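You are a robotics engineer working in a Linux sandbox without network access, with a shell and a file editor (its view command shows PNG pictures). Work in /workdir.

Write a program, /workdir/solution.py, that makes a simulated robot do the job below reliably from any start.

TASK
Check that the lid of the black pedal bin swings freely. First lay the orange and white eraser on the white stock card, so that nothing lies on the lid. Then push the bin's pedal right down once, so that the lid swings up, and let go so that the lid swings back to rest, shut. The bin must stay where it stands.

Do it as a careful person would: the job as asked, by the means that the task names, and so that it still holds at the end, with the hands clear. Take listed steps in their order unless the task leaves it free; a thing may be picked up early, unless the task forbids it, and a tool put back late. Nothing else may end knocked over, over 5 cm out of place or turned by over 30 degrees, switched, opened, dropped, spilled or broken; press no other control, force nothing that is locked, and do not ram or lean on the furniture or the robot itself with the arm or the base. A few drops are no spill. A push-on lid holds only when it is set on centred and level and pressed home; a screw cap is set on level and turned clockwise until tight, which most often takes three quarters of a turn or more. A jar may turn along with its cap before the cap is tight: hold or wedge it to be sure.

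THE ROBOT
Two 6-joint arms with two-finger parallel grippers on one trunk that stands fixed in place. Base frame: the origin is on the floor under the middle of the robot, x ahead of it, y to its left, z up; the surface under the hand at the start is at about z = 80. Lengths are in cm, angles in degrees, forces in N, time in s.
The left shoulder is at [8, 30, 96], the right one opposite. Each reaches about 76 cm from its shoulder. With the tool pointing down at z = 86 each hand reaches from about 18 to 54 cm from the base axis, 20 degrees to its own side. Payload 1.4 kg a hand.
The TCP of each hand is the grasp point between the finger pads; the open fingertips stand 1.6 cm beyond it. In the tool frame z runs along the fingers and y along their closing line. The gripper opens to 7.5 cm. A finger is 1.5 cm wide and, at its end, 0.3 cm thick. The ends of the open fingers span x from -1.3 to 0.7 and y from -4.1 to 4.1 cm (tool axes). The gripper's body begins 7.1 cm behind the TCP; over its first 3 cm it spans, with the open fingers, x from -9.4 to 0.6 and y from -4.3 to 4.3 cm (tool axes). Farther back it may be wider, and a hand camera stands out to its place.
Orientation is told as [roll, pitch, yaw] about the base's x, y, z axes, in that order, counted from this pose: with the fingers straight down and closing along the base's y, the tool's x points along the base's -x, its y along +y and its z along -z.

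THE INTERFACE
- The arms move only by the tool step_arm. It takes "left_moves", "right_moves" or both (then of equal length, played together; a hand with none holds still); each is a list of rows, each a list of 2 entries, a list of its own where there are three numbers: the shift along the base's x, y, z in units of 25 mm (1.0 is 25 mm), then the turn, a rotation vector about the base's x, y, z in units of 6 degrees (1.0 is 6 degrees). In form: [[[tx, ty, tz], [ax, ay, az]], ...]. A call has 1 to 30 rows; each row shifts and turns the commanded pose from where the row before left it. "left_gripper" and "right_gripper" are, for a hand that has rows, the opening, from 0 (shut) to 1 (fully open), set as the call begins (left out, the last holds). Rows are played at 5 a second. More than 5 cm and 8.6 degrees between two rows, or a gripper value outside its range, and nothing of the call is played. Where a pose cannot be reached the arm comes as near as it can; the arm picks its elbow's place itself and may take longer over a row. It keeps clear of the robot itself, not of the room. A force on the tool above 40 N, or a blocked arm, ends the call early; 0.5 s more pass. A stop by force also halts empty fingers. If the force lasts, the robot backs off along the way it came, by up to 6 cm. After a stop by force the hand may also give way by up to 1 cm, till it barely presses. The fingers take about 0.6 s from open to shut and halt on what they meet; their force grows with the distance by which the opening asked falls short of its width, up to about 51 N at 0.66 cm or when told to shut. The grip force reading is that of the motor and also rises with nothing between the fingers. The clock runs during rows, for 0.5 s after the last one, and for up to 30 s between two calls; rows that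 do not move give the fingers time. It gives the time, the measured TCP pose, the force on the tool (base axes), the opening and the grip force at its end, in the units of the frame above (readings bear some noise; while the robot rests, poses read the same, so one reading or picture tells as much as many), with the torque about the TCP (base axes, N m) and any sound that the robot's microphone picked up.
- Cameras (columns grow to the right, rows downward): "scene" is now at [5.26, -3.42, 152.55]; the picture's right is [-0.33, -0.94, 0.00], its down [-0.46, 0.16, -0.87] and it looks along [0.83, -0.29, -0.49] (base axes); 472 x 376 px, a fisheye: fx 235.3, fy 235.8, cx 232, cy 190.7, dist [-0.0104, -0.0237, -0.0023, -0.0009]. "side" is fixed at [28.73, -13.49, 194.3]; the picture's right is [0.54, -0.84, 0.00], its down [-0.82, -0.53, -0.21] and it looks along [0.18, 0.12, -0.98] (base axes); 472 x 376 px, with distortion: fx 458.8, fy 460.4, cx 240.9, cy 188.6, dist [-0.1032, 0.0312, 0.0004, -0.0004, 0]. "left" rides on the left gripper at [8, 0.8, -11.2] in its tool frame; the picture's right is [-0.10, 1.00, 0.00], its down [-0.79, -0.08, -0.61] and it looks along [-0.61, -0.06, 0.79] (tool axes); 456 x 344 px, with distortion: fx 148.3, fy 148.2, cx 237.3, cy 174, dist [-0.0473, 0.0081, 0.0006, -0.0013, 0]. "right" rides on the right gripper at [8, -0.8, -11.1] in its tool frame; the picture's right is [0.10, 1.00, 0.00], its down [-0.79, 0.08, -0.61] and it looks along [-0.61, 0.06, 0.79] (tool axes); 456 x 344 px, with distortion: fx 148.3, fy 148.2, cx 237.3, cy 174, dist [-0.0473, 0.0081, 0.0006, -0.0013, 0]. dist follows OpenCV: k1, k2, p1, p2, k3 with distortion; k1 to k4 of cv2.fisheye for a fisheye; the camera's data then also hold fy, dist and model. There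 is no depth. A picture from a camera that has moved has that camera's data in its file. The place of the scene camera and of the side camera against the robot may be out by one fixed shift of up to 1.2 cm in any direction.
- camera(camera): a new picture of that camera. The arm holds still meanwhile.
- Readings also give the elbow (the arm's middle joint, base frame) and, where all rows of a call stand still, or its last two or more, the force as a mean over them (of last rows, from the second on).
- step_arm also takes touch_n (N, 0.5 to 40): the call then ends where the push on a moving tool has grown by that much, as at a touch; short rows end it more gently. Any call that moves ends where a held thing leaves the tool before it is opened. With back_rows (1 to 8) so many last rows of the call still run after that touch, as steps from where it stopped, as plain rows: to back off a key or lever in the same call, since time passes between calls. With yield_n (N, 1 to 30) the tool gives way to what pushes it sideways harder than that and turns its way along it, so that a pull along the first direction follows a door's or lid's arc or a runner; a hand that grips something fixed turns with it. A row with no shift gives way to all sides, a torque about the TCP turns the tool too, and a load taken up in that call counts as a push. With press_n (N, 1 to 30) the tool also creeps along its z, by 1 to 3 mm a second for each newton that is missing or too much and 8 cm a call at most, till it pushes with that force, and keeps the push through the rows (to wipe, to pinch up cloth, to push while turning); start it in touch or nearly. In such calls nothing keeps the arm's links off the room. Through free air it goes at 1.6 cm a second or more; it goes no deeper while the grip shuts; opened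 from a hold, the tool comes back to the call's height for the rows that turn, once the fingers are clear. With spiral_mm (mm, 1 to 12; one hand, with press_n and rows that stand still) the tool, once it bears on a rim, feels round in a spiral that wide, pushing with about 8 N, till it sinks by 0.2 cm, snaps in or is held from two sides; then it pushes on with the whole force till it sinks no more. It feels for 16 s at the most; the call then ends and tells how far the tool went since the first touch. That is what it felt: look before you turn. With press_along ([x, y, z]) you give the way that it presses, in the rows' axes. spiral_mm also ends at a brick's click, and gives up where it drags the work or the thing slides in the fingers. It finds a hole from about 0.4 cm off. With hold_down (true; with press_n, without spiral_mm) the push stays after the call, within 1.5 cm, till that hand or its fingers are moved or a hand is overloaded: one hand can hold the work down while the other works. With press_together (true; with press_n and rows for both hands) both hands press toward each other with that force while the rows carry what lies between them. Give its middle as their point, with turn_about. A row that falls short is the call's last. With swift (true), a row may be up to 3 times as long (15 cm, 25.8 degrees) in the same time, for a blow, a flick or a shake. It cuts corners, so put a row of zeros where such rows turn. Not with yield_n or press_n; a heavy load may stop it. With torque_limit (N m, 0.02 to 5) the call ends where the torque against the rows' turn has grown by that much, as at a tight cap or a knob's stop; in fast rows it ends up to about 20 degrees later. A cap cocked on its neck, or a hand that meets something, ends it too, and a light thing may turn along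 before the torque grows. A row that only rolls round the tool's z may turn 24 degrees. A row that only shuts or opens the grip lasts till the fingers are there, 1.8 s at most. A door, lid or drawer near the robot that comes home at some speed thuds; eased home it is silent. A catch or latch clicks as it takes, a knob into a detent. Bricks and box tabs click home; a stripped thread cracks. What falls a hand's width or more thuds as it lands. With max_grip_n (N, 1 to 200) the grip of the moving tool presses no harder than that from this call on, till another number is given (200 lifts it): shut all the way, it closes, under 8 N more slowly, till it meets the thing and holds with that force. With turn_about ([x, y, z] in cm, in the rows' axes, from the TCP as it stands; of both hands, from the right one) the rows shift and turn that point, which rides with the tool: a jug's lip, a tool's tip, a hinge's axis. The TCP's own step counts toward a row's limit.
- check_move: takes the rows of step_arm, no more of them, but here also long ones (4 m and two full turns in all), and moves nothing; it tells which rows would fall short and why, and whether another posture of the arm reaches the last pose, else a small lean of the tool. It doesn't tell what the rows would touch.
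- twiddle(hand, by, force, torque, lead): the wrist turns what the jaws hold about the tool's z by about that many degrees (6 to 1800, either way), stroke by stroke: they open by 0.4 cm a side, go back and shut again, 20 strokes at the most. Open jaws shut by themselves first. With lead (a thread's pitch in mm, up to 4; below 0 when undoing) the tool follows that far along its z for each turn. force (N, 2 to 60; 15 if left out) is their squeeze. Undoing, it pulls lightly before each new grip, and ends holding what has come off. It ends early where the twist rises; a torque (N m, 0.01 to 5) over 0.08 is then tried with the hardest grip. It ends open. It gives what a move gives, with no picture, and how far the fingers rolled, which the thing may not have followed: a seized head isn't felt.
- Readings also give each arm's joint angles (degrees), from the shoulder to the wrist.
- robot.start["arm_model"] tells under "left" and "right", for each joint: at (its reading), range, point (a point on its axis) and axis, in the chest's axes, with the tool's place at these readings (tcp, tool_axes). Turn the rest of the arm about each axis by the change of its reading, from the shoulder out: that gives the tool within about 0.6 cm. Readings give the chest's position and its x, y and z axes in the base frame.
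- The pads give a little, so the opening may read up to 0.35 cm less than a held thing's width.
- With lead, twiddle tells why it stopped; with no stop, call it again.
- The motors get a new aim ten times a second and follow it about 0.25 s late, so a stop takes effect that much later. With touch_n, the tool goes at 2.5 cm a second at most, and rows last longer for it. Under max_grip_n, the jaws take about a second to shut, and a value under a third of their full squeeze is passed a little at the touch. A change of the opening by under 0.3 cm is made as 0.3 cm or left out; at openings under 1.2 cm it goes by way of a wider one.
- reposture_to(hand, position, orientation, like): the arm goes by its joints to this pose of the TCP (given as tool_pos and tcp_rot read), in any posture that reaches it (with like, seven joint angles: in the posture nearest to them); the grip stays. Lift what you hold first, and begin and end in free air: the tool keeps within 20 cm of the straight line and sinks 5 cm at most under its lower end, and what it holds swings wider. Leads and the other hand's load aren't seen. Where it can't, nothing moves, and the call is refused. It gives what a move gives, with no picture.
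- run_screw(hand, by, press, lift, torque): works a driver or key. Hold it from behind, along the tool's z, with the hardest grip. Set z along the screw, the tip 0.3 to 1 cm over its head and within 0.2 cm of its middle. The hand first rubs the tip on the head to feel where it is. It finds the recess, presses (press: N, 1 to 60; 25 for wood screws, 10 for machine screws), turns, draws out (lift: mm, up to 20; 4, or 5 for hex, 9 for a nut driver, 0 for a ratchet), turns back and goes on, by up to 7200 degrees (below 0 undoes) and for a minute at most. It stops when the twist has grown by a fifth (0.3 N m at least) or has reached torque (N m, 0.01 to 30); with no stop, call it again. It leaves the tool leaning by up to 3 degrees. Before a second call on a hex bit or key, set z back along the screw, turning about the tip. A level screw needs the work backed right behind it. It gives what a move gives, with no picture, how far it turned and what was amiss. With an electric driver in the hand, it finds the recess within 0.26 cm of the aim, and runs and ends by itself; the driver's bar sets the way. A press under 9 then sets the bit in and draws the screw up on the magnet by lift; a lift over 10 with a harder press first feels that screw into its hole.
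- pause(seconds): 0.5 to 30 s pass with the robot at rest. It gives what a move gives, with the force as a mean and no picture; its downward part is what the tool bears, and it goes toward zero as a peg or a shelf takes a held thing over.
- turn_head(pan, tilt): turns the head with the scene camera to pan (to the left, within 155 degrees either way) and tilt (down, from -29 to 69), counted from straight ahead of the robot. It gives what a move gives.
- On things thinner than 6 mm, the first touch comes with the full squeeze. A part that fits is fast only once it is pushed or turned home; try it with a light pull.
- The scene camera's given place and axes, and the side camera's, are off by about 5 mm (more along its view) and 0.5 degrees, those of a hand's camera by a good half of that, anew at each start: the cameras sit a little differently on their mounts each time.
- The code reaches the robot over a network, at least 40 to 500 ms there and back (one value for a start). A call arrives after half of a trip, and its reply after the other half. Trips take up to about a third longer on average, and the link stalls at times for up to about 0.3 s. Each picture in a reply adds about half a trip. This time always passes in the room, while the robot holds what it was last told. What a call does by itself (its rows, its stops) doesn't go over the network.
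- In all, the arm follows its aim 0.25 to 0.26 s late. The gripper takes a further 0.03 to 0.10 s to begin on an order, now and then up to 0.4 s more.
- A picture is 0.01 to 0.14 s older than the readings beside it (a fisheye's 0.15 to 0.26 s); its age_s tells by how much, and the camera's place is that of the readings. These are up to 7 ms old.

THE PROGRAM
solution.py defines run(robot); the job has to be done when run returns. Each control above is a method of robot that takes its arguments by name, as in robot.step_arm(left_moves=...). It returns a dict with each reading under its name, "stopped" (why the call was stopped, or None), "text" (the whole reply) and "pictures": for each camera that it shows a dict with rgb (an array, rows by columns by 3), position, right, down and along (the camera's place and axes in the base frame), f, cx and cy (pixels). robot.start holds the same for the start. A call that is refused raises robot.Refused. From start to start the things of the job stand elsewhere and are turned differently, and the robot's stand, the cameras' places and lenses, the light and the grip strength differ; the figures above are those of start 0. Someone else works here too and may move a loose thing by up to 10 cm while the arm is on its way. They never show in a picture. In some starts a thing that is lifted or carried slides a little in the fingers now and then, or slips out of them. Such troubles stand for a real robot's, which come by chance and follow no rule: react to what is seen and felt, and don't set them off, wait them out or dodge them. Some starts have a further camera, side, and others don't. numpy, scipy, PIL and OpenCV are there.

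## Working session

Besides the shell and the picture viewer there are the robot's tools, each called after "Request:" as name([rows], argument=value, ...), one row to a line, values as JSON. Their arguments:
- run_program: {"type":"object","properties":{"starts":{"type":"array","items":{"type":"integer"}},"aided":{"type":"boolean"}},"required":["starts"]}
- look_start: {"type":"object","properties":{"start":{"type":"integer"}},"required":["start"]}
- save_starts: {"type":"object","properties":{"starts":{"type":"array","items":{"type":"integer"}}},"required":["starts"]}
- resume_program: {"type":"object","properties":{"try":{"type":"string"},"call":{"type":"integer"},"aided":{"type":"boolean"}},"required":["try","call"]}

Start 0 reads:
time: 0.0
left_tool_pos: [39.69, 30.24, 88.56]
left_tcp_rot: [0.4, 0.0, 0.0]
left_force: [0.2, 0.2, -0.3]
left_moment: [0.01, -0.03, 0.01]
left_finger_gap: 7.5
left_finger_force: 0.1
left_joint angles: [-0.2, 26.7, 0.0, 93.2, 60.1, 90.4, -0.2]
left_elbow: [19.9, 30.0, 119.59]
right_tool_pos: [39.86, -29.95, 88.47]
right_tcp_rot: [-0.3, -0.4, 0.6]
right_force: [-0.6, -0.6, -0.2]
right_moment: [0.02, 0.03, 0.02]
right_finger_gap: 7.5
right_finger_force: 0.1
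right_joint angles: [0.3, 26.7, 0.0, 93.3, 59.6, 90.3, -0.3]
right_elbow: [19.91, -29.9, 119.6]
chest position: [0.0, -0.01, 96.0]
chest axes: [[1.0, 0.0, 0.0], [0.0, 1.0, 0.0], [0.0, 0.0, 1.0]]
head pan, tilt: [-19.1, 29.1]
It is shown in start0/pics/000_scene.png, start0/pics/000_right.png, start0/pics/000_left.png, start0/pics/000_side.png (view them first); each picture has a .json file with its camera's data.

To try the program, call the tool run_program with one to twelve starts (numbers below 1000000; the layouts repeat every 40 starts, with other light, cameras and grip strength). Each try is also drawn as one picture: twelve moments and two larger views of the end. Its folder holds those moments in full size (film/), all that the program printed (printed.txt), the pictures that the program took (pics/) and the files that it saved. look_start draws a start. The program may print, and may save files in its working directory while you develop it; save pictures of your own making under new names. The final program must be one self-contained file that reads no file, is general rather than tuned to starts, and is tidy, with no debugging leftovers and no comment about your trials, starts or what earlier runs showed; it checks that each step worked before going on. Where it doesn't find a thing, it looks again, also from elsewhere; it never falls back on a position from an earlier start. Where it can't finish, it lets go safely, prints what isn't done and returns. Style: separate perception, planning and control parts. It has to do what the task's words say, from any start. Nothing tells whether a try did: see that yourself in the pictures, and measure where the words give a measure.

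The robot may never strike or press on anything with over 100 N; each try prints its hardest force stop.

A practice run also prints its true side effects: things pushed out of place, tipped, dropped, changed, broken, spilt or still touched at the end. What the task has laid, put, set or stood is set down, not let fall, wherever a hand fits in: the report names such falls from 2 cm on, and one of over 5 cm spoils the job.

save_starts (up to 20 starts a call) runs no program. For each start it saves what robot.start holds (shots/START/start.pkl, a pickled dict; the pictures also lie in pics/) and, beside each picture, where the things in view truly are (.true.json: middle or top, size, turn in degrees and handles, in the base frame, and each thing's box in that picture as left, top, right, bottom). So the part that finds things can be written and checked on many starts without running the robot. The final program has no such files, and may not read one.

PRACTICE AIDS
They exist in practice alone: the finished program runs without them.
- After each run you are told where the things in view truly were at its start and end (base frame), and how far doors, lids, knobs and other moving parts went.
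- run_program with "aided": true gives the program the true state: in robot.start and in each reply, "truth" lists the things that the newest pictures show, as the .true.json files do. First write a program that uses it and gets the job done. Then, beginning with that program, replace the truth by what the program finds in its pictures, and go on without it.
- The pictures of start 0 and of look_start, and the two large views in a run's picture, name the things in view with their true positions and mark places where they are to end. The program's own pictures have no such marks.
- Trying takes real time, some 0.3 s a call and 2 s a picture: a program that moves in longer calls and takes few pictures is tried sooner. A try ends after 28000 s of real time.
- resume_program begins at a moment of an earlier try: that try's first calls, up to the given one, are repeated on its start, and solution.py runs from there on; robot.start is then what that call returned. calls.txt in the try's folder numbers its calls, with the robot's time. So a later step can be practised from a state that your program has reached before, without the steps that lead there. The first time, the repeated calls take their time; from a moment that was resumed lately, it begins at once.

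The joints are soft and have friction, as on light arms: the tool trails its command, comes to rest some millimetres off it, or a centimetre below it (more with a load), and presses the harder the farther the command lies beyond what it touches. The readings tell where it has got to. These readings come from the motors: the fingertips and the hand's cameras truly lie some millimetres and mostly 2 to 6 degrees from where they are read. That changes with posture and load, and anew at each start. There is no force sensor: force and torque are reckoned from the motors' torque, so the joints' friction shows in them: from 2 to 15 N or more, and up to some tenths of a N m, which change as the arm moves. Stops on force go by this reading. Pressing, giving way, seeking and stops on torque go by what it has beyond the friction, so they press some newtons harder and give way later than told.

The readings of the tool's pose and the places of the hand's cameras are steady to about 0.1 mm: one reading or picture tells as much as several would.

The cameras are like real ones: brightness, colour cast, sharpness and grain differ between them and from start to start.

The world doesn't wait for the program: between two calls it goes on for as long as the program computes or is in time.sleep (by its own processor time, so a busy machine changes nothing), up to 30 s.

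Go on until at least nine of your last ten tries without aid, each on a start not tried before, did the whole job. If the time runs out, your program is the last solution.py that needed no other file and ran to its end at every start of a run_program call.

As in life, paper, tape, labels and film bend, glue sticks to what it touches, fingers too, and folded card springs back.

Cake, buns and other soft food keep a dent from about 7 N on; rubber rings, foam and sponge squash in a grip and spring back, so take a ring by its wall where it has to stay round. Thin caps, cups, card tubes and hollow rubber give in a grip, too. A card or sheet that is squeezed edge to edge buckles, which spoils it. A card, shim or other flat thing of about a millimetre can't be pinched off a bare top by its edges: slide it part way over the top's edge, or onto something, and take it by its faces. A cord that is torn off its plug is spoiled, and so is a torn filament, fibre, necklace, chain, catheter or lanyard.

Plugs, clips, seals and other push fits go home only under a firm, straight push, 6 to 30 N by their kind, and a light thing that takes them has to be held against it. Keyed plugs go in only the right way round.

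```bash
cd /workdir; ls -laR . | head -60; cat start0/pics/*.json; nproc; python3 -V; pip list 2>/dev/null | head -50
```

```text
.:
total 16
drwxr-xr-x  4 agent agent 4096 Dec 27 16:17 .
drwxr-xr-x 22 root  root  4096 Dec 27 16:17 ..
drwxr-xr-x  2 agent agent 4096 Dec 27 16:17 pics
drwxr-xr-x  3 agent agent 4096 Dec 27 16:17 start0

./pics:
total 8
drwxr-xr-x 2 agent agent 4096 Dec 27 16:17 .
drwxr-xr-x 4 agent agent 4096 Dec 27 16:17 ..

./start0:
total 12
drwxr-xr-x 3 agent agent 4096 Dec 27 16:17 .
drwxr-xr-x 4 agent agent 4096 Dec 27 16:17 ..
drwxr-xr-x 2 agent agent 4096 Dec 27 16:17 pics

./start0/pics:
total 996
drwxr-xr-x 2 agent agent   4096 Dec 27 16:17 .
drwxr-xr-x 3 agent agent   4096 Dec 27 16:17 ..
-rw-r--r-- 1 agent agent    273 Jan  1  1970 000_left.json
-rw-r--r-- 1 agent agent 218601 Jan  1  1970 000_left.png
-rw-r--r-- 1 agent agent    275 Jan  1  1970 000_right.json
-rw-r--r-- 1 agent agent 215446 Jan  1  1970 000_right.png
-rw-r--r-- 1 agent agent    275 Jan  1  1970 000_scene.json
-rw-r--r-- 1 agent agent 295314 Jan  1  1970 000_scene.png
-rw-r--r-- 1 agent agent    273 Jan  1  1970 000_side.json
-rw-r--r-- 1 agent agent 256255 Jan  1  1970 000_side.png
{"position": [31.71, 30.84, 99.83], "right": [0.099, 0.995, 0.0071], "down": [0.7872, -0.0827, 0.6111], "along": [0.6086, -0.0549, -0.7915], "f": 148.3, "cx": 237.3, "cy": 174.0, "fy": 148.2, "dist": [-0.0473, 0.0081, 0.0006, -0.0013, 0], "model": "radial", "age_s": 0.047}{"position": [31.72, -30.6, 99.63], "right": [-0.1062, 0.9943, -0.0061], "down": [0.7818, 0.0873, 0.6174], "along": [0.6144, 0.0608, -0.7866], "f": 148.3, "cx": 237.3, "cy": 174.0, "fy": 148.2, "dist": [-0.0473, 0.0081, 0.0006, -0.0013, 0], "model": "radial", "age_s": 0.024}{"position": [5.26, -3.42, 152.55], "right": [-0.3277, -0.9448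, 0.0], "down": [-0.4597, 0.1594, -0.8737], "along": [0.8254, -0.2863, -0.4865], "f": 235.3, "cx": 232.0, "cy": 190.7, "fy": 235.8, "dist": [-0.0104, -0.0237, -0.0023, -0.0009], "model": "fisheye", "age_s": 0.186}{"position": [28.73, -13.49, 194.3], "right": [0.54, -0.8417, 0.0], "down": [-0.8221, -0.5274, -0.2147], "along": [0.1807, 0.1159, -0.9767], "f": 458.8, "cx": 240.9, "cy": 188.6, "fy": 460.4, "dist": [-0.1032, 0.0312, 0.0004, -0.0004, 0], "model": "radial", "age_s": 0.085}2
Python 3.13.15
```

View /workdir/start0/pics/000_scene.png

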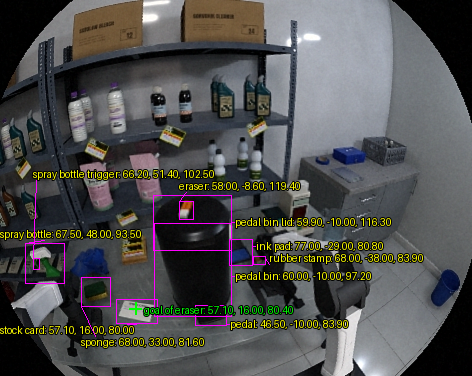

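View /workdir/start0/pics/000_right.png

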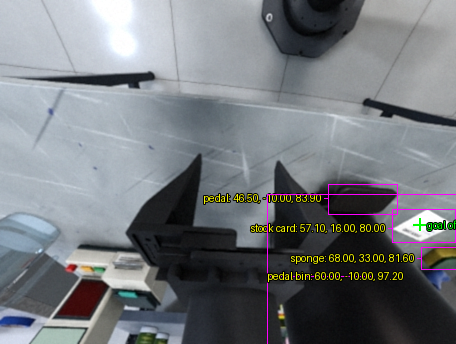

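View /workdir/start0/pics/000_left.png

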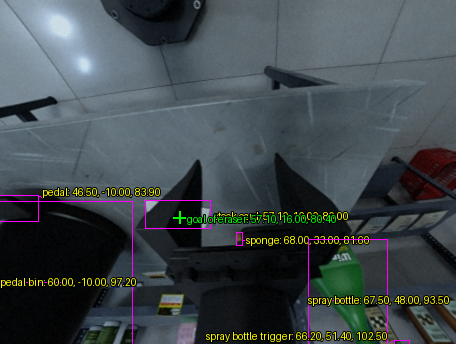

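View /workdir/start0/pics/000_side.png

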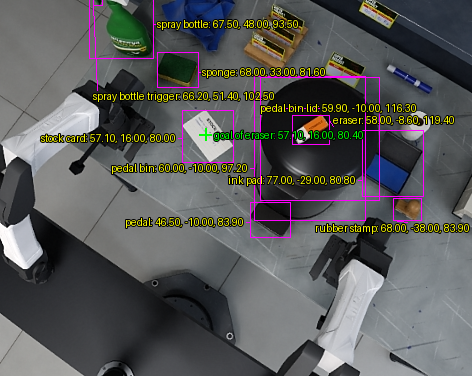

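Request:
save_starts(starts=[0,1,2,3,4,5,6,7,8,9,10,11,12,13,14,15,16,17,18,19])

```text
shots/0: start.pkl, pics/000_scene.true.json, pics/000_right.true.json, pics/000_left.true.json, pics/000_side.true.json
shots/1: start.pkl, pics/000_scene.true.json, pics/000_right.true.json, pics/000_left.true.json, pics/000_side.true.json
shots/2: start.pkl, pics/000_scene.true.json, pics/000_right.true.json, pics/000_left.true.json, pics/000_side.true.json
shots/3: start.pkl, pics/000_scene.true.json, pics/000_right.true.json, pics/000_left.true.json, pics/000_side.true.json
shots/4: start.pkl, pics/000_scene.true.json, pics/000_right.true.json, pics/000_left.true.json, pics/000_side.true.json
shots/5: start.pkl, pics/000_scene.true.json, pics/000_right.true.json, pics/000_left.true.json, pics/000_side.true.json
shots/6: start.pkl, pics/000_scene.true.json, pics/000_right.true.json, pics/000_left.true.json, pics/000_side.true.json
shots/7: start.pkl, pics/000_scene.true.json, pics/000_right.true.json, pics/000_left.true.json, pics/000_side.true.json
shots/8: start.pkl, pics/000_scene.true.json, pics/000_right.true.json, pics/000_left.true.json, pics/000_side.true.json
shots/9: start.pkl, pics/000_scene.true.json, pics/000_right.true.json, pics/000_left.true.json, pics/000_side.true.json
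shots/10: start.pkl, pics/000_scene.true.json, pics/000_right.true.json, pics/000_left.true.json, pics/000_side.true.json
shots/11: start.pkl, pics/000_scene.true.json, pics/000_right.true.json, pics/000_left.true.json, pics/000_side.true.json
shots/12: start.pkl, pics/000_scene.true.json, pics/000_right.true.json, pics/000_left.true.json, pics/000_side.true.json
shots/13: start.pkl, pics/000_scene.true.json, pics/000_right.true.json, pics/000_left.true.json, pics/000_side.true.json
shots/14: start.pkl, pics/000_scene.true.json, pics/000_right.true.json, pics/000_left.true.json, pics/000_side.true.json
shots/15: start.pkl, pics/000_scene.true.json, pics/000_right.true.json, pics/000_left.true.json, pics/000_side.true.json
shots/16: start.pkl, pics/000_scene.true.json, pics/000_right.true.json, pics/000_left.true.json, pics/000_side.true.json
shots/17: start.pkl, pics/000_scene.true.json, pics/000_right.true.json, pics/000_left.true.json, pics/000_side.true.json
shots/18: start.pkl, pics/000_scene.true.json, pics/000_right.true.json, pics/000_left.true.json, pics/000_side.true.json
shots/19: start.pkl, pics/000_scene.true.json, pics/000_right.true.json, pics/000_left.true.json, pics/000_side.true.json
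```

```bash
cd /workdir; ls -R shots/0; cat shots/0/pics/000_scene.true.json; echo; cat shots/0/pics/000_side.true.json; echo; python3 -c "
import pickle
s=pickle.load(open('shots/0/start.pkl','rb'))
for k,v in s.items():
    if k=='pictures':
        for c,p in v.items():
            print(c,{a:(b if a!='rgb' else b.shape) for a,b in p.items()})
    else: print(k,repr(v))
"
```

```text
shots/0:
pics
start.pkl

shots/0/pics:
000_left.json
000_left.png
000_left.true.json
000_right.json
000_right.png
000_right.true.json
000_scene.json
000_scene.png
000_scene.true.json
000_side.json
000_side.png
000_side.true.json
{"time_s": 0.0, "things": [{"name": "eraser", "centre": [58.0, -8.6, 119.4], "size": [6.2, 2.2, 1.2], "yaw": 155.0, "tilt": 4, "foot_top_z": [118.6, 120.2], "box": [179, 201, 193, 219]}, {"name": "stock card", "centre": [57.1, 16.0, 80.0], "size": [12.7, 7.6, 0.1], "yaw": -111.0, "tilt": 0, "foot_top_z": [80.0, 80.1], "box": [116, 299, 157, 323]}, {"name": "pedal", "centre": [46.5, -10.0, 83.9], "handles": [[46.2, -10.0, 84.4]], "moves": "turns", "axis": [0.0, -1.0, 0.0], "pivot": [68.0, -10.0, 83.6], "now": -0.0, "shut_open": [0.0, 6.0], "box": [195, 305, 226, 325]}, {"name": "pedal bin", "centre": [60.0, -10.0, 97.2], "size": [22.0, 22.0, 34.5], "yaw": -90.0, "tilt": 0, "foot_top_z": [80.0, 114.5], "box": [154, 223, 231, 316]}, {"name": "sponge", "centre": [68.0, 33.0, 81.6], "corners": [[71.9, 29.2, 80.3], [70.0, 38.0, 80.3], [64.1, 36.8, 80.3], [66.0, 28.0, 82.9]], "top_z": 83.2, "box": [81, 277, 110, 306]}, {"name": "rubber stamp", "centre": [68.0, -38.0, 83.9], "size": [6.2, 3.2, 7.8], "yaw": -90.0, "tilt": 0, "foot_top_z": [80.0, 87.8], "handles": [[68.0, -38.0, 86.1]], "box": [253, 256, 265, 264]}, {"name": "spray bottle", "centre": [67.5, 48.0, 93.5], "size":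 [11.1, 5.8, 27.0], "yaw": -70.0, "tilt": 0, "foot_top_z": [80.0, 107.0], "box": [25, 243, 64, 283]}, {"name": "ink pad", "centre": [77.0, -29.0, 80.8], "size": [11.0, 14.4, 1.6], "yaw": -90.0, "tilt": 0, "foot_top_z": [80.0, 81.6], "box": [229, 239, 252, 265]}, {"name": "spray bottle trigger", "centre": [66.2, 51.4, 102.5], "handles": [[66.0, 52.1, 102.0]], "moves": "turns", "axis": [-0.94, -0.34, 0.0], "pivot": [66.4, 51.1, 104.8], "now": -0.0, "shut_open": [0.0, 20.0], "box": [33, 258, 39, 269]}, {"name": "pedal bin lid", "centre": [59.9, -10.0, 116.3], "handles": [[47.8, -10.0, 115.1]], "moves": "turns", "axis": [0.0, 1.0, 0.0], "pivot": [71.0, -10.0, 114.9], "now": -0.0, "shut_open": [0.0, 94.0], "box": [153, 195, 231, 250]}]}
{"time_s": 0.0, "things": [{"name": "eraser", "centre": [58.0, -8.6, 119.4], "size": [6.2, 2.2, 1.2], "yaw": 155.0, "tilt": 4, "foot_top_z": [118.6, 120.2], "box": [292, 115, 329, 144]}, {"name": "stock card", "centre": [57.1, 16.0, 80.0], "size": [12.7, 7.6, 0.1], "yaw": -111.0, "tilt": 0, "foot_top_z": [80.0, 80.1], "box": [182, 110, 233, 162]}, {"name": "pedal", "centre": [46.5, -10.0, 83.9], "handles": [[46.2, -10.0, 84.4]], "moves": "turns", "axis": [0.0, -1.0, 0.0], "pivot": [68.0, -10.0, 83.6], "now": -0.0, "shut_open": [0.0, 6.0], "box": [250, 202, 290, 237]}, {"name": "pedal bin", "centre": [60.0, -10.0, 97.2], "size": [22.0, 22.0, 34.5], "yaw": -90.0, "tilt": 0, "foot_top_z": [80.0, 114.5], "box": [254, 76, 365, 220]}, {"name": "sponge", "centre": [68.0, 33.0, 81.6], "corners": [[71.9, 29.2, 80.3], [70.0, 38.0, 80.3], [64.1, 36.8, 80.3], [66.0, 28.0, 82.9]], "top_z": 83.2, "box": [157, 52, 198, 87]}, {"name": "rubber stamp", "centre": [68.0, -38.0, 83.9], "size": [6.2, 3.2, 7.8], "yaw": -90.0, "tilt": 0, "foot_top_z": [80.0, 87.8], "handles":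 [[68.0, -38.0, 86.1]], "box": [393, 198, 421, 220]}, {"name": "spray bottle", "centre": [67.5, 48.0, 93.5], "size": [11.1, 5.8, 27.0], "yaw": -70.0, "tilt": 0, "foot_top_z": [80.0, 107.0], "box": [89, -10, 153, 58]}, {"name": "ink pad", "centre": [77.0, -29.0, 80.8], "size": [11.0, 14.4, 1.6], "yaw": -90.0, "tilt": 0, "foot_top_z": [80.0, 81.6], "box": [362, 130, 423, 196]}, {"name": "spray bottle trigger", "centre": [66.2, 51.4, 102.5], "handles": [[66.0, 52.1, 102.0]], "moves": "turns", "axis": [-0.94, -0.34, 0.0], "pivot": [66.4, 51.1, 104.8], "now": -0.0, "shut_open": [0.0, 20.0], "box": [93, -4, 102, 5]}, {"name": "pedal bin lid", "centre": [59.9, -10.0, 116.3], "handles": [[47.8, -10.0, 115.1]], "moves": "turns", "axis": [0.0, 1.0, 0.0], "pivot": [71.0, -10.0, 114.9], "now": -0.0, "shut_open": [0.0, 94.0], "box": [260, 77, 379, 200]}]}
stopped None
text 'time: 0.0\nleft_tool_pos: [39.69, 30.24, 88.56]\nleft_tcp_rot: [0.4, 0.0, 0.0]\nleft_force: [0.2, 0.2, -0.3]\nleft_moment: [0.01, -0.03, 0.01]\nleft_finger_gap: 7.5\nleft_finger_force: 0.1\nleft_joint angles: [-0.2, 26.7, 0.0, 93.2, 60.1, 90.4, -0.2]\nleft_elbow: [19.9, 30.0, 119.59]\nright_tool_pos: [39.86, -29.95, 88.47]\nright_tcp_rot: [-0.3, -0.4, 0.6]\nright_force: [-0.6, -0.6, -0.2]\nright_moment: [0.02, 0.03, 0.02]\nright_finger_gap: 7.5\nright_finger_force: 0.1\nright_joint angles: [0.3, 26.7, 0.0, 93.3, 59.6, 90.3, -0.3]\nright_elbow: [19.91, -29.9, 119.6]\nchest position: [0.0, -0.01, 96.0]\nchest axes: [[1.0, 0.0, 0.0], [0.0, 1.0, 0.0], [0.0, 0.0, 1.0]]\nhead pan, tilt: [-19.1, 29.1]'
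time 0.0
left_tool_pos [39.69, 30.24, 88.56]
left_tcp_rot [0.4, 0.0, 0.0]
left_force [0.2, 0.2, -0.3]
left_moment [0.01, -0.03, 0.01]
left_finger_gap 7.5
left_finger_force 0.1
left_joint angles [-0.2, 26.7, 0.0, 93.2, 60.1, 90.4, -0.2]
left_elbow [19.9, 30.0, 119.59]
right_tool_pos [39.86, -29.95, 88.47]
right_tcp_rot [-0.3, -0.4, 0.6]
right_force [-0.6, -0.6, -0.2]
right_moment [0.02, 0.03, 0.02]
right_finger_gap 7.5
right_finger_force 0.1
right_joint angles [0.3, 26.7, 0.0, 93.3, 59.6, 90.3, -0.3]
right_elbow [19.91, -29.9, 119.6]
chest position [0.0, -0.01, 96.0]
chest axes [[1.0, 0.0, 0.0], [0.0, 1.0, 0.0], [0.0, 0.0, 1.0]]
head pan, tilt [-19.1, 29.1]
scene {'position': array([  5.26,  -3.42, 152.55]), 'right': array([-0.3277, -0.9448,  0.    ]), 'down': array([-0.4597,  0.1594, -0.8737]), 'along': array([ 0.8254, -0.2863, -0.4865]), 'f': 235.3, 'cx': 232.0, 'cy': 190.7, 'fy': 235.8, 'dist': array([-0.0104, -0.0237, -0.0023, -0.0009]), 'model': 'fisheye', 'age_s': 0.186, 'rgb': (376, 472, 3)}
right {'position': array([ 31.72, -30.6 ,  99.63]), 'right': array([-0.1062,  0.9943, -0.0061]), 'down': array([0.7818, 0.0873, 0.6174]), 'along': array([ 0.6144,  0.0608, -0.7866]), 'f': 148.3, 'cx': 237.3, 'cy': 174.0, 'fy': 148.2, 'dist': array([-0.0473,  0.0081,  0.0006, -0.0013,  0.    ]), 'model': 'radial', 'age_s': 0.024, 'rgb': (344, 456, 3)}
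left {'position': array([31.71, 30.84, 99.83]), 'right': array([0.099 , 0.995 , 0.0071]), 'down': array([ 0.7872, -0.0827,  0.6111]), 'along': array([ 0.6086, -0.0549, -0.7915]), 'f': 148.3, 'cx': 237.3, 'cy': 174.0, 'fy': 148.2, 'dist': array([-0.0473,  0.0081,  0.0006, -0.0013,  0.    ]), 'model': 'radial', 'age_s': 0.047, 'rgb': (344, 456, 3)}
side {'position': array([ 28.73, -13.49, 194.3 ]), 'right': array([ 0.54  , -0.8417,  0.    ]), 'down': array([-0.8221, -0.5274, -0.2147]), 'along': array([ 0.1807,  0.1159, -0.9767]), 'f': 458.8, 'cx': 240.9, 'cy': 188.6, 'fy': 460.4, 'dist': array([-0.1032,  0.0312,  0.0004, -0.0004,  0.    ]), 'model': 'radial', 'age_s': 0.085, 'rgb': (376, 472, 3)}
arm_model {'left': {'at': [-0.19, 26.71, 0.0, 93.16, 60.15, 90.4, -0.23], 'range': [[-148.0, 173.0], [-88.0, 118.0], [0.0, 0.0], [2.0, 175.0], [-88.0, 88.0], [2.0, 178.0], [-118.0, 118.0]], 'point': [[6.0, 30.0, -4.09], [8.0, 30.0, 0.0], [8.0, 30.0, 0.0], [19.87, 30.04, 23.58], [44.1, 30.12, 16.58], [48.05, 30.14, 9.18], [44.1, 30.15, 5.65]], 'axis': [[0.0, 0.0, -1.0], [-0.0033, 1.0, 0.0], [0.0, 0.0, 0.0], [-0.0033, 1.0, 0.0], [-0.0033, 1.0, 0.0], [1.0, 0.0033, -0.0004], [0.0004, -0.007, 1.0]], 'slides': [False, False, False, False, False, False, False], 'tcp': [39.69, 30.24, -7.45], 'tool_axes': [[-1.0, 0.0007, 0.0004], [0.0007, 1.0, 0.007], [-0.0004, 0.007, -1.0]]}, 'right': {'at': [0.27, 26.69, 0.0, 93.32, 59.56, 90.32, -0.29], 'range': [[-148.0, 173.0], [-88.0, 118.0], [0.0, 0.0], [2.0, 175.0], [-88.0, 88.0], [2.0, 178.0], [-118.0, 118.0]], 'point': [[6.0, -30.0, -4.09], [8.0, -29.99, 0.0], [8.0, -29.99, 0.0], [19.86, -29.93, 23.59], [44.07, -29.82, 16.53], [48.08, -29.8, 9.16], [44.16, -29.84, 5.6]], 'axis': [[0.0, 0.0, 1.0], [-0.0047, 1.0, 0.0], [0.0, 0.0, 0.0], [-0.0047, 1.0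, 0.0], [-0.0047, 1.0, 0.0], [-1.0, -0.0047, -0.0075], [0.0075, -0.0056, -1.0]], 'slides': [False, False, False, False, False, False, False], 'tcp': [39.86, -29.96, -7.53], 'tool_axes': [[-0.9999, -0.0098, -0.0075], [-0.0098, 0.9999, -0.0057], [0.0075, -0.0056, -1.0]]}}
```

Request:
save_starts(starts=[20,21,22,23,24,25,26,27,28,29])

```text
shots/20: start.pkl, pics/000_scene.true.json, pics/000_right.true.json, pics/000_left.true.json, pics/000_side.true.json
shots/21: start.pkl, pics/000_scene.true.json, pics/000_right.true.json, pics/000_left.true.json, pics/000_side.true.json
shots/22: start.pkl, pics/000_scene.true.json, pics/000_right.true.json, pics/000_left.true.json, pics/000_side.true.json
shots/23: start.pkl, pics/000_scene.true.json, pics/000_right.true.json, pics/000_left.true.json, pics/000_side.true.json
shots/24: start.pkl, pics/000_scene.true.json, pics/000_right.true.json, pics/000_left.true.json, pics/000_side.true.json
shots/25: start.pkl, pics/000_scene.true.json, pics/000_right.true.json, pics/000_left.true.json, pics/000_side.true.json
shots/26: start.pkl, pics/000_scene.true.json, pics/000_right.true.json, pics/000_left.true.json, pics/000_side.true.json
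shots/27: start.pkl, pics/000_scene.true.json, pics/000_right.true.json, pics/000_left.true.json, pics/000_side.true.json
shots/28: start.pkl, pics/000_scene.true.json, pics/000_right.true.json, pics/000_left.true.json, pics/000_side.true.json
shots/29: start.pkl, pics/000_scene.true.json, pics/000_right.true.json, pics/000_left.true.json, pics/000_side.true.json
```

```bash
cd /workdir; mkdir -p tools view; cat > tools/summ.py <<'E'
import pickle,json,glob,os,sys
import numpy as np
ss=sorted(int(os.path.basename(d)) for d in glob.glob('shots/*'))
for s in ss:
    st=pickle.load(open(f'shots/{s}/start.pkl','rb'))
    th={}
    for f in glob.glob(f'shots/{s}/pics/*.true.json'):
        for t in json.load(open(f))['things']: th[t['name']]=t
    print('==',s,list(st['pictures']),'L',st['left_tool_pos'],'R',st['right_tool_pos'],'head',st['head pan, tilt'],'chest',st['chest position'])
    for n in ['pedal bin','pedal bin lid','pedal','eraser','stock card']:
        t=th.get(n)
        if t: print('   ',n,{k:v for k,v in t.items() if k not in('name','box','moves','now')})
        else: print('   ',n,'MISSING')
    print('    others',[(n,t['centre']) for n,t in th.items() if n not in ['pedal bin','pedal bin lid','pedal','eraser','stock card']])
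E
python3 tools/summ.py | head -120
```

```text
== 0 ['scene', 'right', 'left', 'side'] L [39.69, 30.24, 88.56] R [39.86, -29.95, 88.47] head [-19.1, 29.1] chest [0.0, -0.01, 96.0]
    pedal bin {'centre': [60.0, -10.0, 97.2], 'size': [22.0, 22.0, 34.5], 'yaw': -90.0, 'tilt': 0, 'foot_top_z': [80.0, 114.5]}
    pedal bin lid {'centre': [59.9, -10.0, 116.3], 'handles': [[47.8, -10.0, 115.1]], 'axis': [0.0, 1.0, 0.0], 'pivot': [71.0, -10.0, 114.9], 'shut_open': [0.0, 94.0]}
    pedal {'centre': [46.5, -10.0, 83.9], 'handles': [[46.2, -10.0, 84.4]], 'axis': [0.0, -1.0, 0.0], 'pivot': [68.0, -10.0, 83.6], 'shut_open': [0.0, 6.0]}
    eraser {'centre': [58.0, -8.6, 119.4], 'size': [6.2, 2.2, 1.2], 'yaw': 155.0, 'tilt': 4, 'foot_top_z': [118.6, 120.2]}
    stock card {'centre': [57.1, 16.0, 80.0], 'size': [12.7, 7.6, 0.1], 'yaw': -111.0, 'tilt': 0, 'foot_top_z': [80.0, 80.1]}
    others [('sponge', [68.0, 33.0, 81.6]), ('rubber stamp', [68.0, -38.0, 83.9]), ('spray bottle', [67.5, 48.0, 93.5]), ('ink pad', [77.0, -29.0, 80.8]), ('spray bottle trigger', [66.2, 51.4, 102.5])]
== 1 ['scene', 'right', 'left', 'side'] L [39.85, 30.28, 88.52] R [39.32, -30.01, 88.44] head [4.9, 55.3] chest [0.0, 0.0, 95.99]
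    pedal bin {'centre': [55.0, -10.0, 97.2], 'size': [22.0, 22.0, 34.5], 'yaw': -90.0, 'tilt': 0, 'foot_top_z': [80.0, 114.5]}
    pedal bin lid {'centre': [54.9, -10.0, 116.3], 'handles': [[42.8, -10.0, 115.1]], 'axis': [0.0, 1.0, 0.0], 'pivot': [66.0, -10.0, 114.9], 'shut_open': [0.0, 94.0]}
    pedal {'centre': [41.5, -10.0, 83.9], 'handles': [[41.2, -10.0, 84.4]], 'axis': [0.0, -1.0, 0.0], 'pivot': [63.0, -10.0, 83.6], 'shut_open': [0.0, 6.0]}
    eraser {'centre': [55.2, -12.3, 119.4], 'size': [6.2, 2.2, 1.2], 'yaw': 71.0, 'tilt': 4, 'foot_top_z': [118.6, 120.2]}
    stock card {'centre': [36.8, 18.3, 80.0], 'size': [12.7, 7.6, 0.1], 'yaw': -140.0, 'tilt': 0, 'foot_top_z': [80.0, 80.1]}
    others [('sponge', [63.0, 33.0, 81.6]), ('rubber stamp', [63.0, -38.0, 83.9]), ('spray bottle', [62.5, 48.0, 93.5]), ('ink pad', [72.0, -29.0, 80.8]), ('microfibre cloth', [81.2, 37.7, 81.9]), ('price card', [80.3, 15.0, 84.4]), ('label roll', [83.0, -29.0, 83.1])]
== 2 ['scene', 'right', 'left', 'side'] L [39.85, 30.11, 88.55] R [30.29, -29.98, 88.45] head [-3.9, 56.4] chest [0.0, 0.0, 95.99]
    pedal bin {'centre': [50.0, -15.0, 97.2], 'size': [22.0, 22.0, 34.5], 'yaw': -90.0, 'tilt': 0, 'foot_top_z': [80.0, 114.5]}
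    pedal bin lid {'centre': [49.9, -15.0, 116.3], 'handles': [[37.8, -15.0, 115.1]], 'axis': [0.0, 1.0, 0.0], 'pivot': [61.0, -15.0, 114.9], 'shut_open': [0.0, 94.0]}
    pedal {'centre': [36.5, -15.0, 83.9], 'handles': [[36.2, -15.0, 84.4]], 'axis': [0.0, -1.0, 0.0], 'pivot': [58.0, -15.0, 83.6], 'shut_open': [0.0, 6.0]}
    eraser {'centre': [51.7, -17.8, 119.4], 'size': [6.2, 2.2, 1.2], 'yaw': 1.0, 'tilt': 4, 'foot_top_z': [118.6, 120.1]}
    stock card {'centre': [32.7, 2.3, 80.0], 'size': [12.7, 7.6, 0.1], 'yaw': -180.0, 'tilt': 0, 'foot_top_z': [80.0, 80.1]}
    others [('sponge', [58.0, 28.0, 81.6]), ('spray bottle', [57.5, 43.0, 93.5]), ('spray bottle trigger', [56.2, 46.4, 102.5]), ('ink pad', [67.0, -34.0, 80.8]), ('microfibre cloth', [76.2, 32.7, 81.9]), ('price card', [75.3, 10.0, 84.4])]
== 3 ['scene', 'right', 'left', 'side'] L [39.85, 30.22, 88.54] R [39.58, -29.95, 88.47] head [9.8, 31.5] chest [0.0, -0.0, 96.0]
    pedal bin {'centre': [60.0, -5.0, 97.2], 'size': [22.0, 22.0, 34.5], 'yaw': -90.0, 'tilt': 0, 'foot_top_z': [80.0, 114.5]}
    pedal bin lid {'centre': [59.9, -5.0, 116.3], 'handles': [[47.8, -5.0, 115.1]], 'axis': [0.0, 1.0, 0.0], 'pivot': [71.0, -5.0, 114.9], 'shut_open': [0.0, 94.0]}
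    pedal {'centre': [46.5, -5.0, 83.9], 'handles': [[46.2, -5.0, 84.4]], 'axis': [0.0, -1.0, 0.0], 'pivot': [68.0, -5.0, 83.6], 'shut_open': [0.0, 6.0]}
    eraser {'centre': [61.3, -7.9, 119.4], 'size': [6.2, 2.2, 1.2], 'yaw': 156.0, 'tilt': 4, 'foot_top_z': [118.6, 120.2]}
    stock card {'centre': [49.5, 20.6, 80.0], 'size': [12.7, 7.6, 0.1], 'yaw': -105.0, 'tilt': 0, 'foot_top_z': [80.0, 80.1]}
    others [('rubber stamp', [68.0, -33.0, 83.9]), ('sponge', [68.0, 38.0, 81.6]), ('spray bottle', [67.5, 53.0, 93.5]), ('ink pad', [77.0, -24.0, 80.8]), ('spray bottle trigger', [66.2, 56.4, 102.5])]
== 4 ['scene', 'right', 'left', 'side'] L [39.87, 30.0, 88.59] R [39.69, -30.07, 88.43] head [15.3, 62.1] chest [-0.01, 0.01, 96.0]
    pedal bin {'centre': [55.0, -10.0, 97.2], 'size': [22.0, 22.0, 34.5], 'yaw': -90.0, 'tilt': 0, 'foot_top_z': [80.0, 114.5]}
    pedal bin lid {'centre': [54.9, -10.0, 116.3], 'handles': [[42.8, -10.0, 115.1]], 'axis': [0.0, 1.0, 0.0], 'pivot': [66.0, -10.0, 114.9], 'shut_open': [0.0, 94.0]}
    pedal {'centre': [41.5, -10.0, 83.9], 'handles': [[41.2, -10.0, 84.4]], 'axis': [0.0, -1.0, 0.0], 'pivot': [63.0, -10.0, 83.6], 'shut_open': [0.0, 6.0]}
    eraser {'centre': [54.7, -12.1, 119.4], 'size': [6.2, 2.2, 1.2], 'yaw': -77.0, 'tilt': 4, 'foot_top_z': [118.6, 120.2]}
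    stock card {'centre': [57.4, 18.9, 80.0], 'size': [12.7, 7.6, 0.1], 'yaw': -9.0, 'tilt': 0, 'foot_top_z': [80.0, 80.1]}
    others [('sponge', [63.0, 33.0, 81.6]), ('rubber stamp', [63.0, -38.0, 83.9]), ('spray bottle', [62.5, 48.0, 93.5]), ('ink pad', [72.0, -29.0, 80.8]), ('spray bottle trigger', [61.2, 51.4, 102.5]), ('microfibre cloth', [81.2, 37.7, 81.9]), ('price card', [80.3, 15.0, 84.4]), ('label roll', [83.0, -29.0, 83.1]), ('print key', [71.2, -61.6, 85.2])]
== 5 ['scene', 'right', 'left', 'side'] L [39.44, 30.3, 88.96] R [39.72, -29.97, 88.46] head [2.3, 44.4] chest [0.01, 0.03, 95.99]
    pedal bin {'centre': [55.0, -10.0, 97.2], 'size': [22.0, 22.0, 34.5], 'yaw': -90.0, 'tilt': 0, 'foot_top_z': [80.0, 114.5]}
    pedal bin lid {'centre': [54.9, -10.0, 116.3], 'handles': [[42.8, -10.0, 115.1]], 'axis': [0.0, 1.0, 0.0], 'pivot': [66.0, -10.0, 114.9], 'shut_open': [0.0, 94.0]}
    pedal {'centre': [41.5, -10.0, 83.9], 'handles': [[41.2, -10.0, 84.4]], 'axis': [0.0, -1.0, 0.0], 'pivot': [63.0, -10.0, 83.6], 'shut_open': [0.0, 6.0]}
    eraser {'centre': [54.7, -7.4, 119.4], 'size': [6.2, 2.2, 1.2], 'yaw': 127.0, 'tilt': 4, 'foot_top_z': [118.6, 120.2]}
    stock card {'centre': [53.2, 17.5, 80.0], 'size': [12.7, 7.6, 0.1], 'yaw': 36.0, 'tilt': 0, 'foot_top_z': [80.0, 80.1]}
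    others [('sponge', [63.0, 33.0, 81.6]), ('rubber stamp', [63.0, -38.0, 83.9]), ('spray bottle', [62.5, 48.0, 93.5]), ('ink pad', [72.0, -29.0, 80.8]), ('spray bottle trigger', [61.2, 51.4, 102.5]), ('microfibre cloth', [81.2, 37.7, 81.9]), ('label roll', [83.0, -29.0, 83.1]), ('price card', [80.3, 15.0, 84.4]), ('print key', [71.2, -61.6, 85.2])]
== 6 ['scene', 'right', 'left', 'side'] L [39.79, 29.69, 88.53] R [39.49, -30.17, 88.46] head [-22.3, 57.6] chest [0.0, -0.01, 95.98]
    pedal bin {'centre': [55.0, -10.0, 97.2], 'size': [22.0, 22.0, 34.5], 'yaw': -90.0, 'tilt': 0, 'foot_top_z': [80.0, 114.5]}
    pedal bin lid {'centre': [54.9, -10.0, 116.3], 'handles': [[42.8, -10.0, 115.1]], 'axis': [0.0, 1.0, 0.0], 'pivot': [66.0, -10.0, 114.9], 'shut_open': [0.0, 94.0]}
    pedal {'centre': [41.5, -10.0, 83.9], 'handles': [[41.2, -10.0, 84.4]], 'axis': [0.0, -1.0, 0.0], 'pivot': [63.0, -10.0, 83.6], 'shut_open': [0.0, 6.0]}
    eraser {'centre': [53.0, -11.5, 119.4], 'size': [6.2, 2.2, 1.2], 'yaw': 176.0, 'tilt': 4, 'foot_top_z': [118.6, 120.2]}
    stock card {'centre': [36.3, 8.3, 80.0], 'size': [12.7, 7.6, 0.1], 'yaw': 92.0, 'tilt': 0, 'foot_top_z': [80.0, 80.1]}
    others [('sponge', [63.0, 33.0, 81.6]), ('rubber stamp', [63.0, -38.0, 83.9]), ('spray bottle', [62.5, 48.0, 93.5]), ('ink pad', [72.0, -29.0, 80.8]), ('spray bottle trigger', [61.2, 51.4, 102.5]), ('microfibre cloth', [81.2, 37.7, 81.9]), ('price card', [80.3, 15.0, 84.4]), ('label roll', [83.0, -29.0, 83.1]), ('print key', [71.2, -61.6, 85.2])]
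== 7 ['scene', 'right', 'left', 'side'] L [39.87, 29.75, 88.65] R [30.85, -30.21, 88.48] head [-23.9, 60.1] chest [0.0, -0.02, 96.0]
    pedal bin {'centre': [55.0, -15.0, 97.2], 'size': [22.0, 22.0, 34.5], 'yaw': -90.0, 'tilt': 0, 'foot_top_z': [80.0, 114.5]}
    pedal bin lid {'centre': [54.9, -15.0, 116.3], 'handles': [[42.8, -15.0, 115.1]], 'axis': [0.0, 1.0, 0.0], 'pivot': [66.0, -15.0, 114.9], 'shut_open': [0.0, 94.0]}
    pedal {'centre': [41.5, -15.0, 83.9], 'handles': [[41.2, -15.0, 84.4]], 'axis': [0.0, -1.0, 0.0], 'pivot': [63.0, -15.0, 83.6], 'shut_open': [0.0, 6.0]}
    eraser {'centre': [57.8, -13.4, 119.4], 'size': [6.2, 2.2, 1.2], 'yaw': 99.0, 'tilt': 4, 'foot_top_z': [118.6, 120.1]}
    stock card {'centre': [44.4, 4.0, 80.0], 'size': [12.7, 7.6, 0.1], 'yaw': -26.0, 'tilt': 0, 'foot_top_z': [80.0, 80.1]}
    others [('sponge', [63.0, 28.0, 81.6]), ('spray bottle', [62.5, 43.0, 93.5]), ('spray bottle trigger', [61.2, 46.4, 102.5]), ('rubber stamp', [63.0, -43.0, 83.9]), ('ink pad', [72.0, -34.0, 80.8]), ('microfibre cloth', [81.2, 32.7, 81.9])]
== 8 ['scene', 'right', 'left', 'side'] L [39.6, 30.28, 88.59] R [39.75, -29.99, 88.45] head [4.4, 41.4] chest [-0.01, -0.0, 95.99]
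    pedal bin {'centre': [60.0, -10.0, 97.2], 'size': [22.0, 22.0, 34.5], 'yaw': -90.0, 'tilt': 0, 'foot_top_z': [80.0, 114.5]}
    pedal bin lid {'centre': [59.9, -10.0, 116.3], 'handles': [[47.8, -10.0, 115.1]], 'axis': [0.0, 1.0, 0.0], 'pivot': [71.0, -10.0, 114.9], 'shut_open': [0.0, 94.0]}
    pedal {'centre': [46.5, -10.0, 83.9], 'handles': [[46.2, -10.0, 84.4]], 'axis': [0.0, -1.0, 0.0], 'pivot': [68.0, -10.0, 83.6], 'shut_open': [0.0, 6.0]}
    eraser {'centre': [59.8, -9.3, 119.5], 'size': [6.2, 2.2, 1.2], 'yaw': -159.0, 'tilt': 4, 'foot_top_z': [118.9, 120.2]}
    stock card {'centre': [60.2, 10.7, 80.0], 'size': [12.7, 7.6, 0.1], 'yaw': 124.0, 'tilt': 0, 'foot_top_z': [80.0, 80.1]}
    others [('sponge', [68.0, 33.0, 81.6]), ('rubber stamp', [68.0, -38.0, 83.9]), ('spray bottle', [67.5, 48.0, 93.5]), ('ink pad', [77.0, -29.0, 80.8]), ('spray bottle trigger', [66.2, 51.4, 102.5])]
== 9 ['scene', 'right', 'left', 'side'] L [39.77, 30.12, 88.5] R [39.79, -30.26, 88.45] head [19.7, 47.8] chest [-0.0, -0.01, 96.0]
    pedal bin {'centre': [60.0, -10.0, 97.2], 'size': [22.0, 22.0, 34.5], 'yaw': -90.0, 'tilt': 0, 'foot_top_z': [80.0, 114.5]}
    pedal bin lid {'centre': [59.9, -10.0, 116.3], 'handles': [[47.8, -10.0, 115.1]], 'axis': [0.0, 1.0, 0.0], 'pivot': [71.0, -10.0, 114.9], 'shut_open': [0.0, 94.0]}
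    pedal {'centre': [46.5, -10.0, 83.9], 'handles': [[46.2, -10.0, 84.4]], 'axis': [0.0, -1.0, 0.0], 'pivot': [68.0, -10.0, 83.6], 'shut_open': [0.0, 6.0]}
    eraser {'centre': [61.7, -10.2, 119.5], 'size': [6.2, 2.2, 1.2], 'yaw': 178.0, 'tilt': 4, 'foot_top_z': [118.7, 120.3]}
    stock card {'centre': [66.5, 15.3, 80.0], 'size': [12.7, 7.6, 0.1], 'yaw': -88.0, 'tilt': 0, 'foot_top_z': [80.0, 80.1]}
    others [('sponge', [68.0, 33.0, 81.6]), ('rubber stamp', [68.0, -38.0, 83.9]), ('spray bottle', [67.5, 48.0, 93.5]), ('ink pad', [77.0, -29.0, 80.8]), ('spray bottle trigger', [66.2, 51.4, 102.5])]
== 10 ['scene', 'right', 'left', 'side'] L [39.5, 30.31, 88.59] R [39.81, -30.0, 88.46] head [-18.1, 55.2] chest [-0.0, 0.01, 95.99]
    pedal bin {'centre': [50.0, -10.0, 97.2], 'size': [22.0, 22.0, 34.5], 'yaw': -90.0, 'tilt': 0, 'foot_top_z': [80.0, 114.5]}
    pedal bin lid {'centre': [49.9, -10.0, 116.3], 'handles': [[37.8, -10.0, 115.1]], 'axis': [0.0, 1.0, 0.0], 'pivot': [61.0, -10.0, 114.9], 'shut_open': [0.0, 94.0]}
    pedal {'centre': [36.5, -10.0, 83.9], 'handles': [[36.2, -10.0, 84.4]], 'axis': [0.0, -1.0, 0.0], 'pivot': [58.0, -10.0, 83.6], 'shut_open': [0.0, 6.0]}
    eraser {'centre': [49.9, -11.1, 119.5], 'size': [6.2, 2.2, 1.2], 'yaw': -36.0, 'tilt': 4, 'foot_top_z': [118.8, 120.2]}
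    stock card {'centre': [32.6, 18.5, 80.0], 'size': [12.7, 7.6, 0.1], 'yaw': -160.0, 'tilt': 0, 'foot_top_z': [80.0, 80.1]}
    others [('sponge', [58.0, 33.0, 81.6]), ('rubber stamp', [58.0, -38.0, 83.9]), ('spray bottle', [57.5, 48.0, 93.5]), ('ink pad', [67.0, -29.0, 80.8]), ('microfibre cloth', [76.2, 37.7, 81.9]), ('label roll', [78.0, -29.0, 83.1]), ('price card', [80.3, 15.0, 84.4]), ('print key', [66.2, -61.6, 85.2]), ('label station lid', [76.0, -53.5, 88.5]), ('clear key', [66.2, -64.8, 85.2])]
== 11 ['scene', 'right', 'left', 'side'] L [39.36, 30.24, 88.82] R [39.58, -29.94, 88.44] head [-6.9, 58.8] chest [-0.01, 0.01, 96.01]
    pedal bin {'centre': [50.0, -10.0, 97.2], 'size': [22.0, 22.0, 34.5], 'yaw': -90.0, 'tilt': 0, 'foot_top_z': [80.0, 114.5]}
    pedal bin lid {'centre': [49.9, -10.0, 116.3], 'handles': [[37.8, -10.0, 115.1]], 'axis': [0.0, 1.0, 0.0], 'pivot': [61.0, -10.0, 114.9], 'shut_open': [0.0, 94.0]}
    pedal {'centre': [36.5, -10.0, 83.9], 'handles': [[36.2, -10.0, 84.4]], 'axis': [0.0, -1.0, 0.0], 'pivot': [58.0, -10.0, 83.6], 'shut_open': [0.0, 6.0]}
    eraser {'centre': [52.8, -11.2, 119.4], 'size': [6.2, 2.2, 1.2], 'yaw': -113.0, 'tilt': 4, 'foot_top_z': [118.7, 120.0]}
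    stock card {'centre': [53.0, 15.1, 80.0], 'size': [12.7, 7.6, 0.1], 'yaw': -13.0, 'tilt': 0, 'foot_top_z': [80.0, 80.1]}
    others [('sponge', [58.0, 33.0, 81.6]), ('rubber stamp', [58.0, -38.0, 83.9]), ('spray bottle', [57.5, 48.0, 93.5]), ('ink pad', [67.0, -29.0, 80.8]), ('spray bottle trigger', [56.2, 51.4, 102.5]), ('microfibre cloth', [76.2, 37.7, 81.9]), ('label roll', [78.0, -29.0, 83.1]), ('price card', [80.3, 15.0, 84.4]), ('print key', [66.2, -61.6, 85.2]), ('label station lid', [76.0, -53.5, 88.5])]
== 12 ['scene', 'right', 'left', 'side'] L [39.7, 30.31, 88.54] R [39.65, -29.98, 88.48] head [-11.2, 46.2] chest [-0.0, -0.0, 95.99]
    pedal bin {'centre': [60.0, -10.0, 97.2], 'size': [22.0, 22.0, 34.5], 'yaw': -90.0, 'tilt': 0, 'foot_top_z': [80.0, 114.5]}
    pedal bin lid {'centre': [59.9, -10.0, 116.3], 'handles': [[47.8, -10.0, 115.1]], 'axis': [0.0, 1.0, 0.0], 'pivot': [71.0, -10.0, 114.9], 'shut_open': [0.0, 94.0]}
    pedal {'centre': [46.5, -10.0, 83.9], 'handles': [[46.2, -10.0, 84.4]], 'axis': [0.0, -1.0, 0.0], 'pivot': [68.0, -10.0, 83.6], 'shut_open': [0.0, 6.0]}
    eraser {'centre': [61.6, -10.6, 119.5], 'size': [6.2, 2.2, 1.2], 'yaw': 150.0, 'tilt': 4, 'foot_top_z': [118.7, 120.3]}
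    stock card {'centre': [57.4, 9.2, 80.0], 'size': [12.7, 7.6, 0.1], 'yaw': -102.0, 'tilt': 0, 'foot_top_z': [80.0, 80.1]}
    others [('sponge', [68.0, 33.0, 81.6]), ('rubber stamp', [68.0, -38.0, 83.9]), ('spray bottle', [67.5, 48.0, 93.5]), ('ink pad', [77.0, -29.0, 80.8]), ('spray bottle trigger', [66.2, 51.4, 102.5])]
== 13 ['scene', 'right', 'left', 'side'] L [39.79, 30.3, 88.53] R [39.9, -29.94, 88.49] head [-8.0, 41.2] chest [0.01, -0.01, 96.0]
    pedal bin {'centre': [60.0, -15.0, 97.2], 'size': [22.0, 22.0, 34.5], 'yaw': -90.0, 'tilt': 0, 'foot_top_z': [80.0, 114.5]}
    pedal bin lid {'centre': [59.9, -15.0, 116.3], 'handles': [[47.8, -15.0, 115.1]], 'axis': [0.0, 1.0, 0.0], 'pivot': [71.0, -15.0, 114.9], 'shut_open': [0.0, 94.0]}
    pedal {'centre': [46.5, -15.0, 83.9], 'handles': [[46.2, -15.0, 84.4]], 'axis': [0.0, -1.0, 0.0], 'pivot': [68.0, -15.0, 83.6], 'shut_open': [0.0, 6.0]}
    eraser {'centre': [63.9, -16.2, 119.3], 'size': [6.2, 2.2, 1.2], 'yaw': 89.0, 'tilt': 4, 'foot_top_z': [118.6, 120.0]}
    stock card {'centre': [52.3, 9.7, 80.0], 'size': [12.7, 7.6, 0.1], 'yaw': -130.0, 'tilt': 0, 'foot_top_z': [80.0, 80.1]}
    others [('sponge', [68.0, 28.0, 81.6]), ('spray bottle', [67.5, 43.0, 93.5]), ('rubber stamp', [68.0, -43.0, 83.9]), ('spray bottle trigger', [66.2, 46.4, 102.5]), ('ink pad', [77.0, -34.0, 80.8])]
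== 14 ['scene', 'right', 'left', 'side'] L [39.7, 29.88, 88.78] R [39.61, -29.99, 88.45] head [-21.6, 41.6] chest [-0.0, 0.0, 95.99]
    pedal bin {'centre': [60.0, -10.0, 97.2], 'size': [22.0, 22.0, 34.5], 'yaw': -90.0, 'tilt': 0, 'foot_top_z': [80.0, 114.5]}
    pedal bin lid {'centre': [59.9, -10.0, 116.3], 'handles': [[47.8, -10.0, 115.1]], 'axis': [0.0, 1.0, 0.0], 'pivot': [71.0, -10.0, 114.9], 'shut_open': [0.0, 94.0]}
    pedal {'centre': [46.5, -10.0, 83.9], 'handles': [[46.2, -10.0, 84.4]], 'axis': [0.0, -1.0, 0.0], 'pivot': [68.0, -10.0, 83.6], 'shut_open': [0.0, 6.0]}
    eraser {'centre': [61.4, -10.2, 119.5], 'size': [6.2, 2.2, 1.2], 'yaw': 14.0, 'tilt': 4, 'foot_top_z': [118.7, 120.3]}
    stock card {'centre': [62.2, 10.9, 80.0], 'size': [12.7, 7.6, 0.1], 'yaw': 66.0, 'tilt': 0, 'foot_top_z': [80.0, 80.1]}
    others [('sponge', [68.0, 33.0, 81.6]), ('rubber stamp', [68.0, -38.0, 83.9]), ('spray bottle', [67.5, 48.0, 93.5]), ('ink pad', [77.0, -29.0, 80.8]), ('spray bottle trigger', [66.2, 51.4, 102.5])]
== 15 ['scene', 'right', 'left', 'side'] L [39.73, 30.25, 88.57] R [39.82, -30.24, 88.45] head [15.4, 65.3] chest [-0.0, -0.0, 96.0]
    pedal bin {'centre': [55.0, -10.0, 97.2], 'size': [22.0, 22.0, 34.5], 'yaw': -90.0, 'tilt': 0, 'foot_top_z': [80.0, 114.5]}
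    pedal bin lid {'centre': [54.9, -10.0, 116.3], 'handles': [[42.8, -10.0, 115.1]], 'axis': [0.0, 1.0, 0.0], 'pivot': [66.0, -10.0, 114.9], 'shut_open': [0.0, 94.0]}
    pedal {'centre': [41.5, -10.0, 83.9], 'handles': [[41.2, -10.0, 84.4]], 'axis': [0.0, -1.0, 0.0], 'pivot': [63.0, -10.0, 83.6], 'shut_open': [0.0, 6.0]}
    eraser {'centre': [54.5, -12.6, 119.4], 'size': [6.2, 2.2, 1.2], 'yaw': 118.0, 'tilt': 4, 'foot_top_z': [118.6, 120.2]}
    stock card {'centre': [47.6, 23.5, 80.0], 'size': [12.7, 7.6, 0.1], 'yaw': -89.0, 'tilt': 0, 'foot_top_z': [80.0, 80.1]}
    others [('sponge', [63.0, 33.0, 81.6]), ('rubber stamp', [63.0, -38.0, 83.9]), ('spray bottle', [62.5, 48.0, 93.5]), ('ink pad', [72.0, -29.0, 80.8]), ('spray bottle trigger', [61.2, 51.4, 102.5]), ('microfibre cloth', [81.2, 37.7, 81.9]), ('label roll', [83.0, -29.0, 83.1]), ('price card', [80.3, 15.0, 84.4]), ('print key', [71.2, -61.6, 85.2])]
== 16 ['scene', 'right', 'left', 'side'] L [39.64, 29.95, 88.55] R [39.79, -29.73, 88.44] head [-8.6, 30.5] chest [-0.0, 0.01, 96.0]
    pedal bin {'centre': [60.0, -10.0, 97.2], 'size': [22.0, 22.0, 34.5], 'yaw': -90.0, 'tilt': 0, 'foot_top_z': [80.0, 114.5]}
    pedal bin lid {'centre': [59.9, -10.0, 116.3], 'handles': [[47.8, -10.0, 115.1]], 'axis': [0.0, 1.0, 0.0], 'pivot': [71.0, -10.0, 114.9], 'shut_open': [0.0, 94.0]}
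    pedal {'centre': [46.5, -10.0, 83.9], 'handles': [[46.2, -10.0, 84.4]], 'axis': [0.0, -1.0, 0.0], 'pivot': [68.0, -10.0, 83.6], 'shut_open': [0.0, 6.0]}
    eraser {'centre': [61.1, -11.6, 119.4], 'size': [6.2, 2.2, 1.2], 'yaw': -88.0, 'tilt': 4, 'foot_top_z': [118.6, 120.3]}
    stock card {'centre': [57.2, 15.8, 80.0], 'size': [12.7, 7.6, 0.1], 'yaw': 47.0, 'tilt': 0, 'foot_top_z': [80.0, 80.1]}
    others [('sponge', [68.0, 33.0, 81.6]), ('rubber stamp', [68.0, -38.0, 83.9]), ('spray bottle', [67.5, 48.0, 93.5]), ('ink pad', [77.0, -29.0, 80.8]), ('spray bottle trigger', [66.2, 51.4, 102.5])]
== 17 ['scene', 'right', 'left', 'side'] L [39.82, 30.26, 88.57] R [39.83, -30.14, 88.44] head [21.0, 64.6] chest [-0.01, -0.02, 96.02]Traceback (most recent call last):
  File "/workdir/tools/summ.py", line 12, in <module>
    if t: print('   ',n,{k:v for k,v in t.items() if k not in('name','box','moves','now')})
          ~~~~~^^^^^^^^^^^^^^^^^^^^^^^^^^^^^^^^^^^^^^^^^^^^^^^^^^^^^^^^^^^^^^^^^^^^^^^^^^^^
BrokenPipeError: [Errno 32] Broken pipe
```

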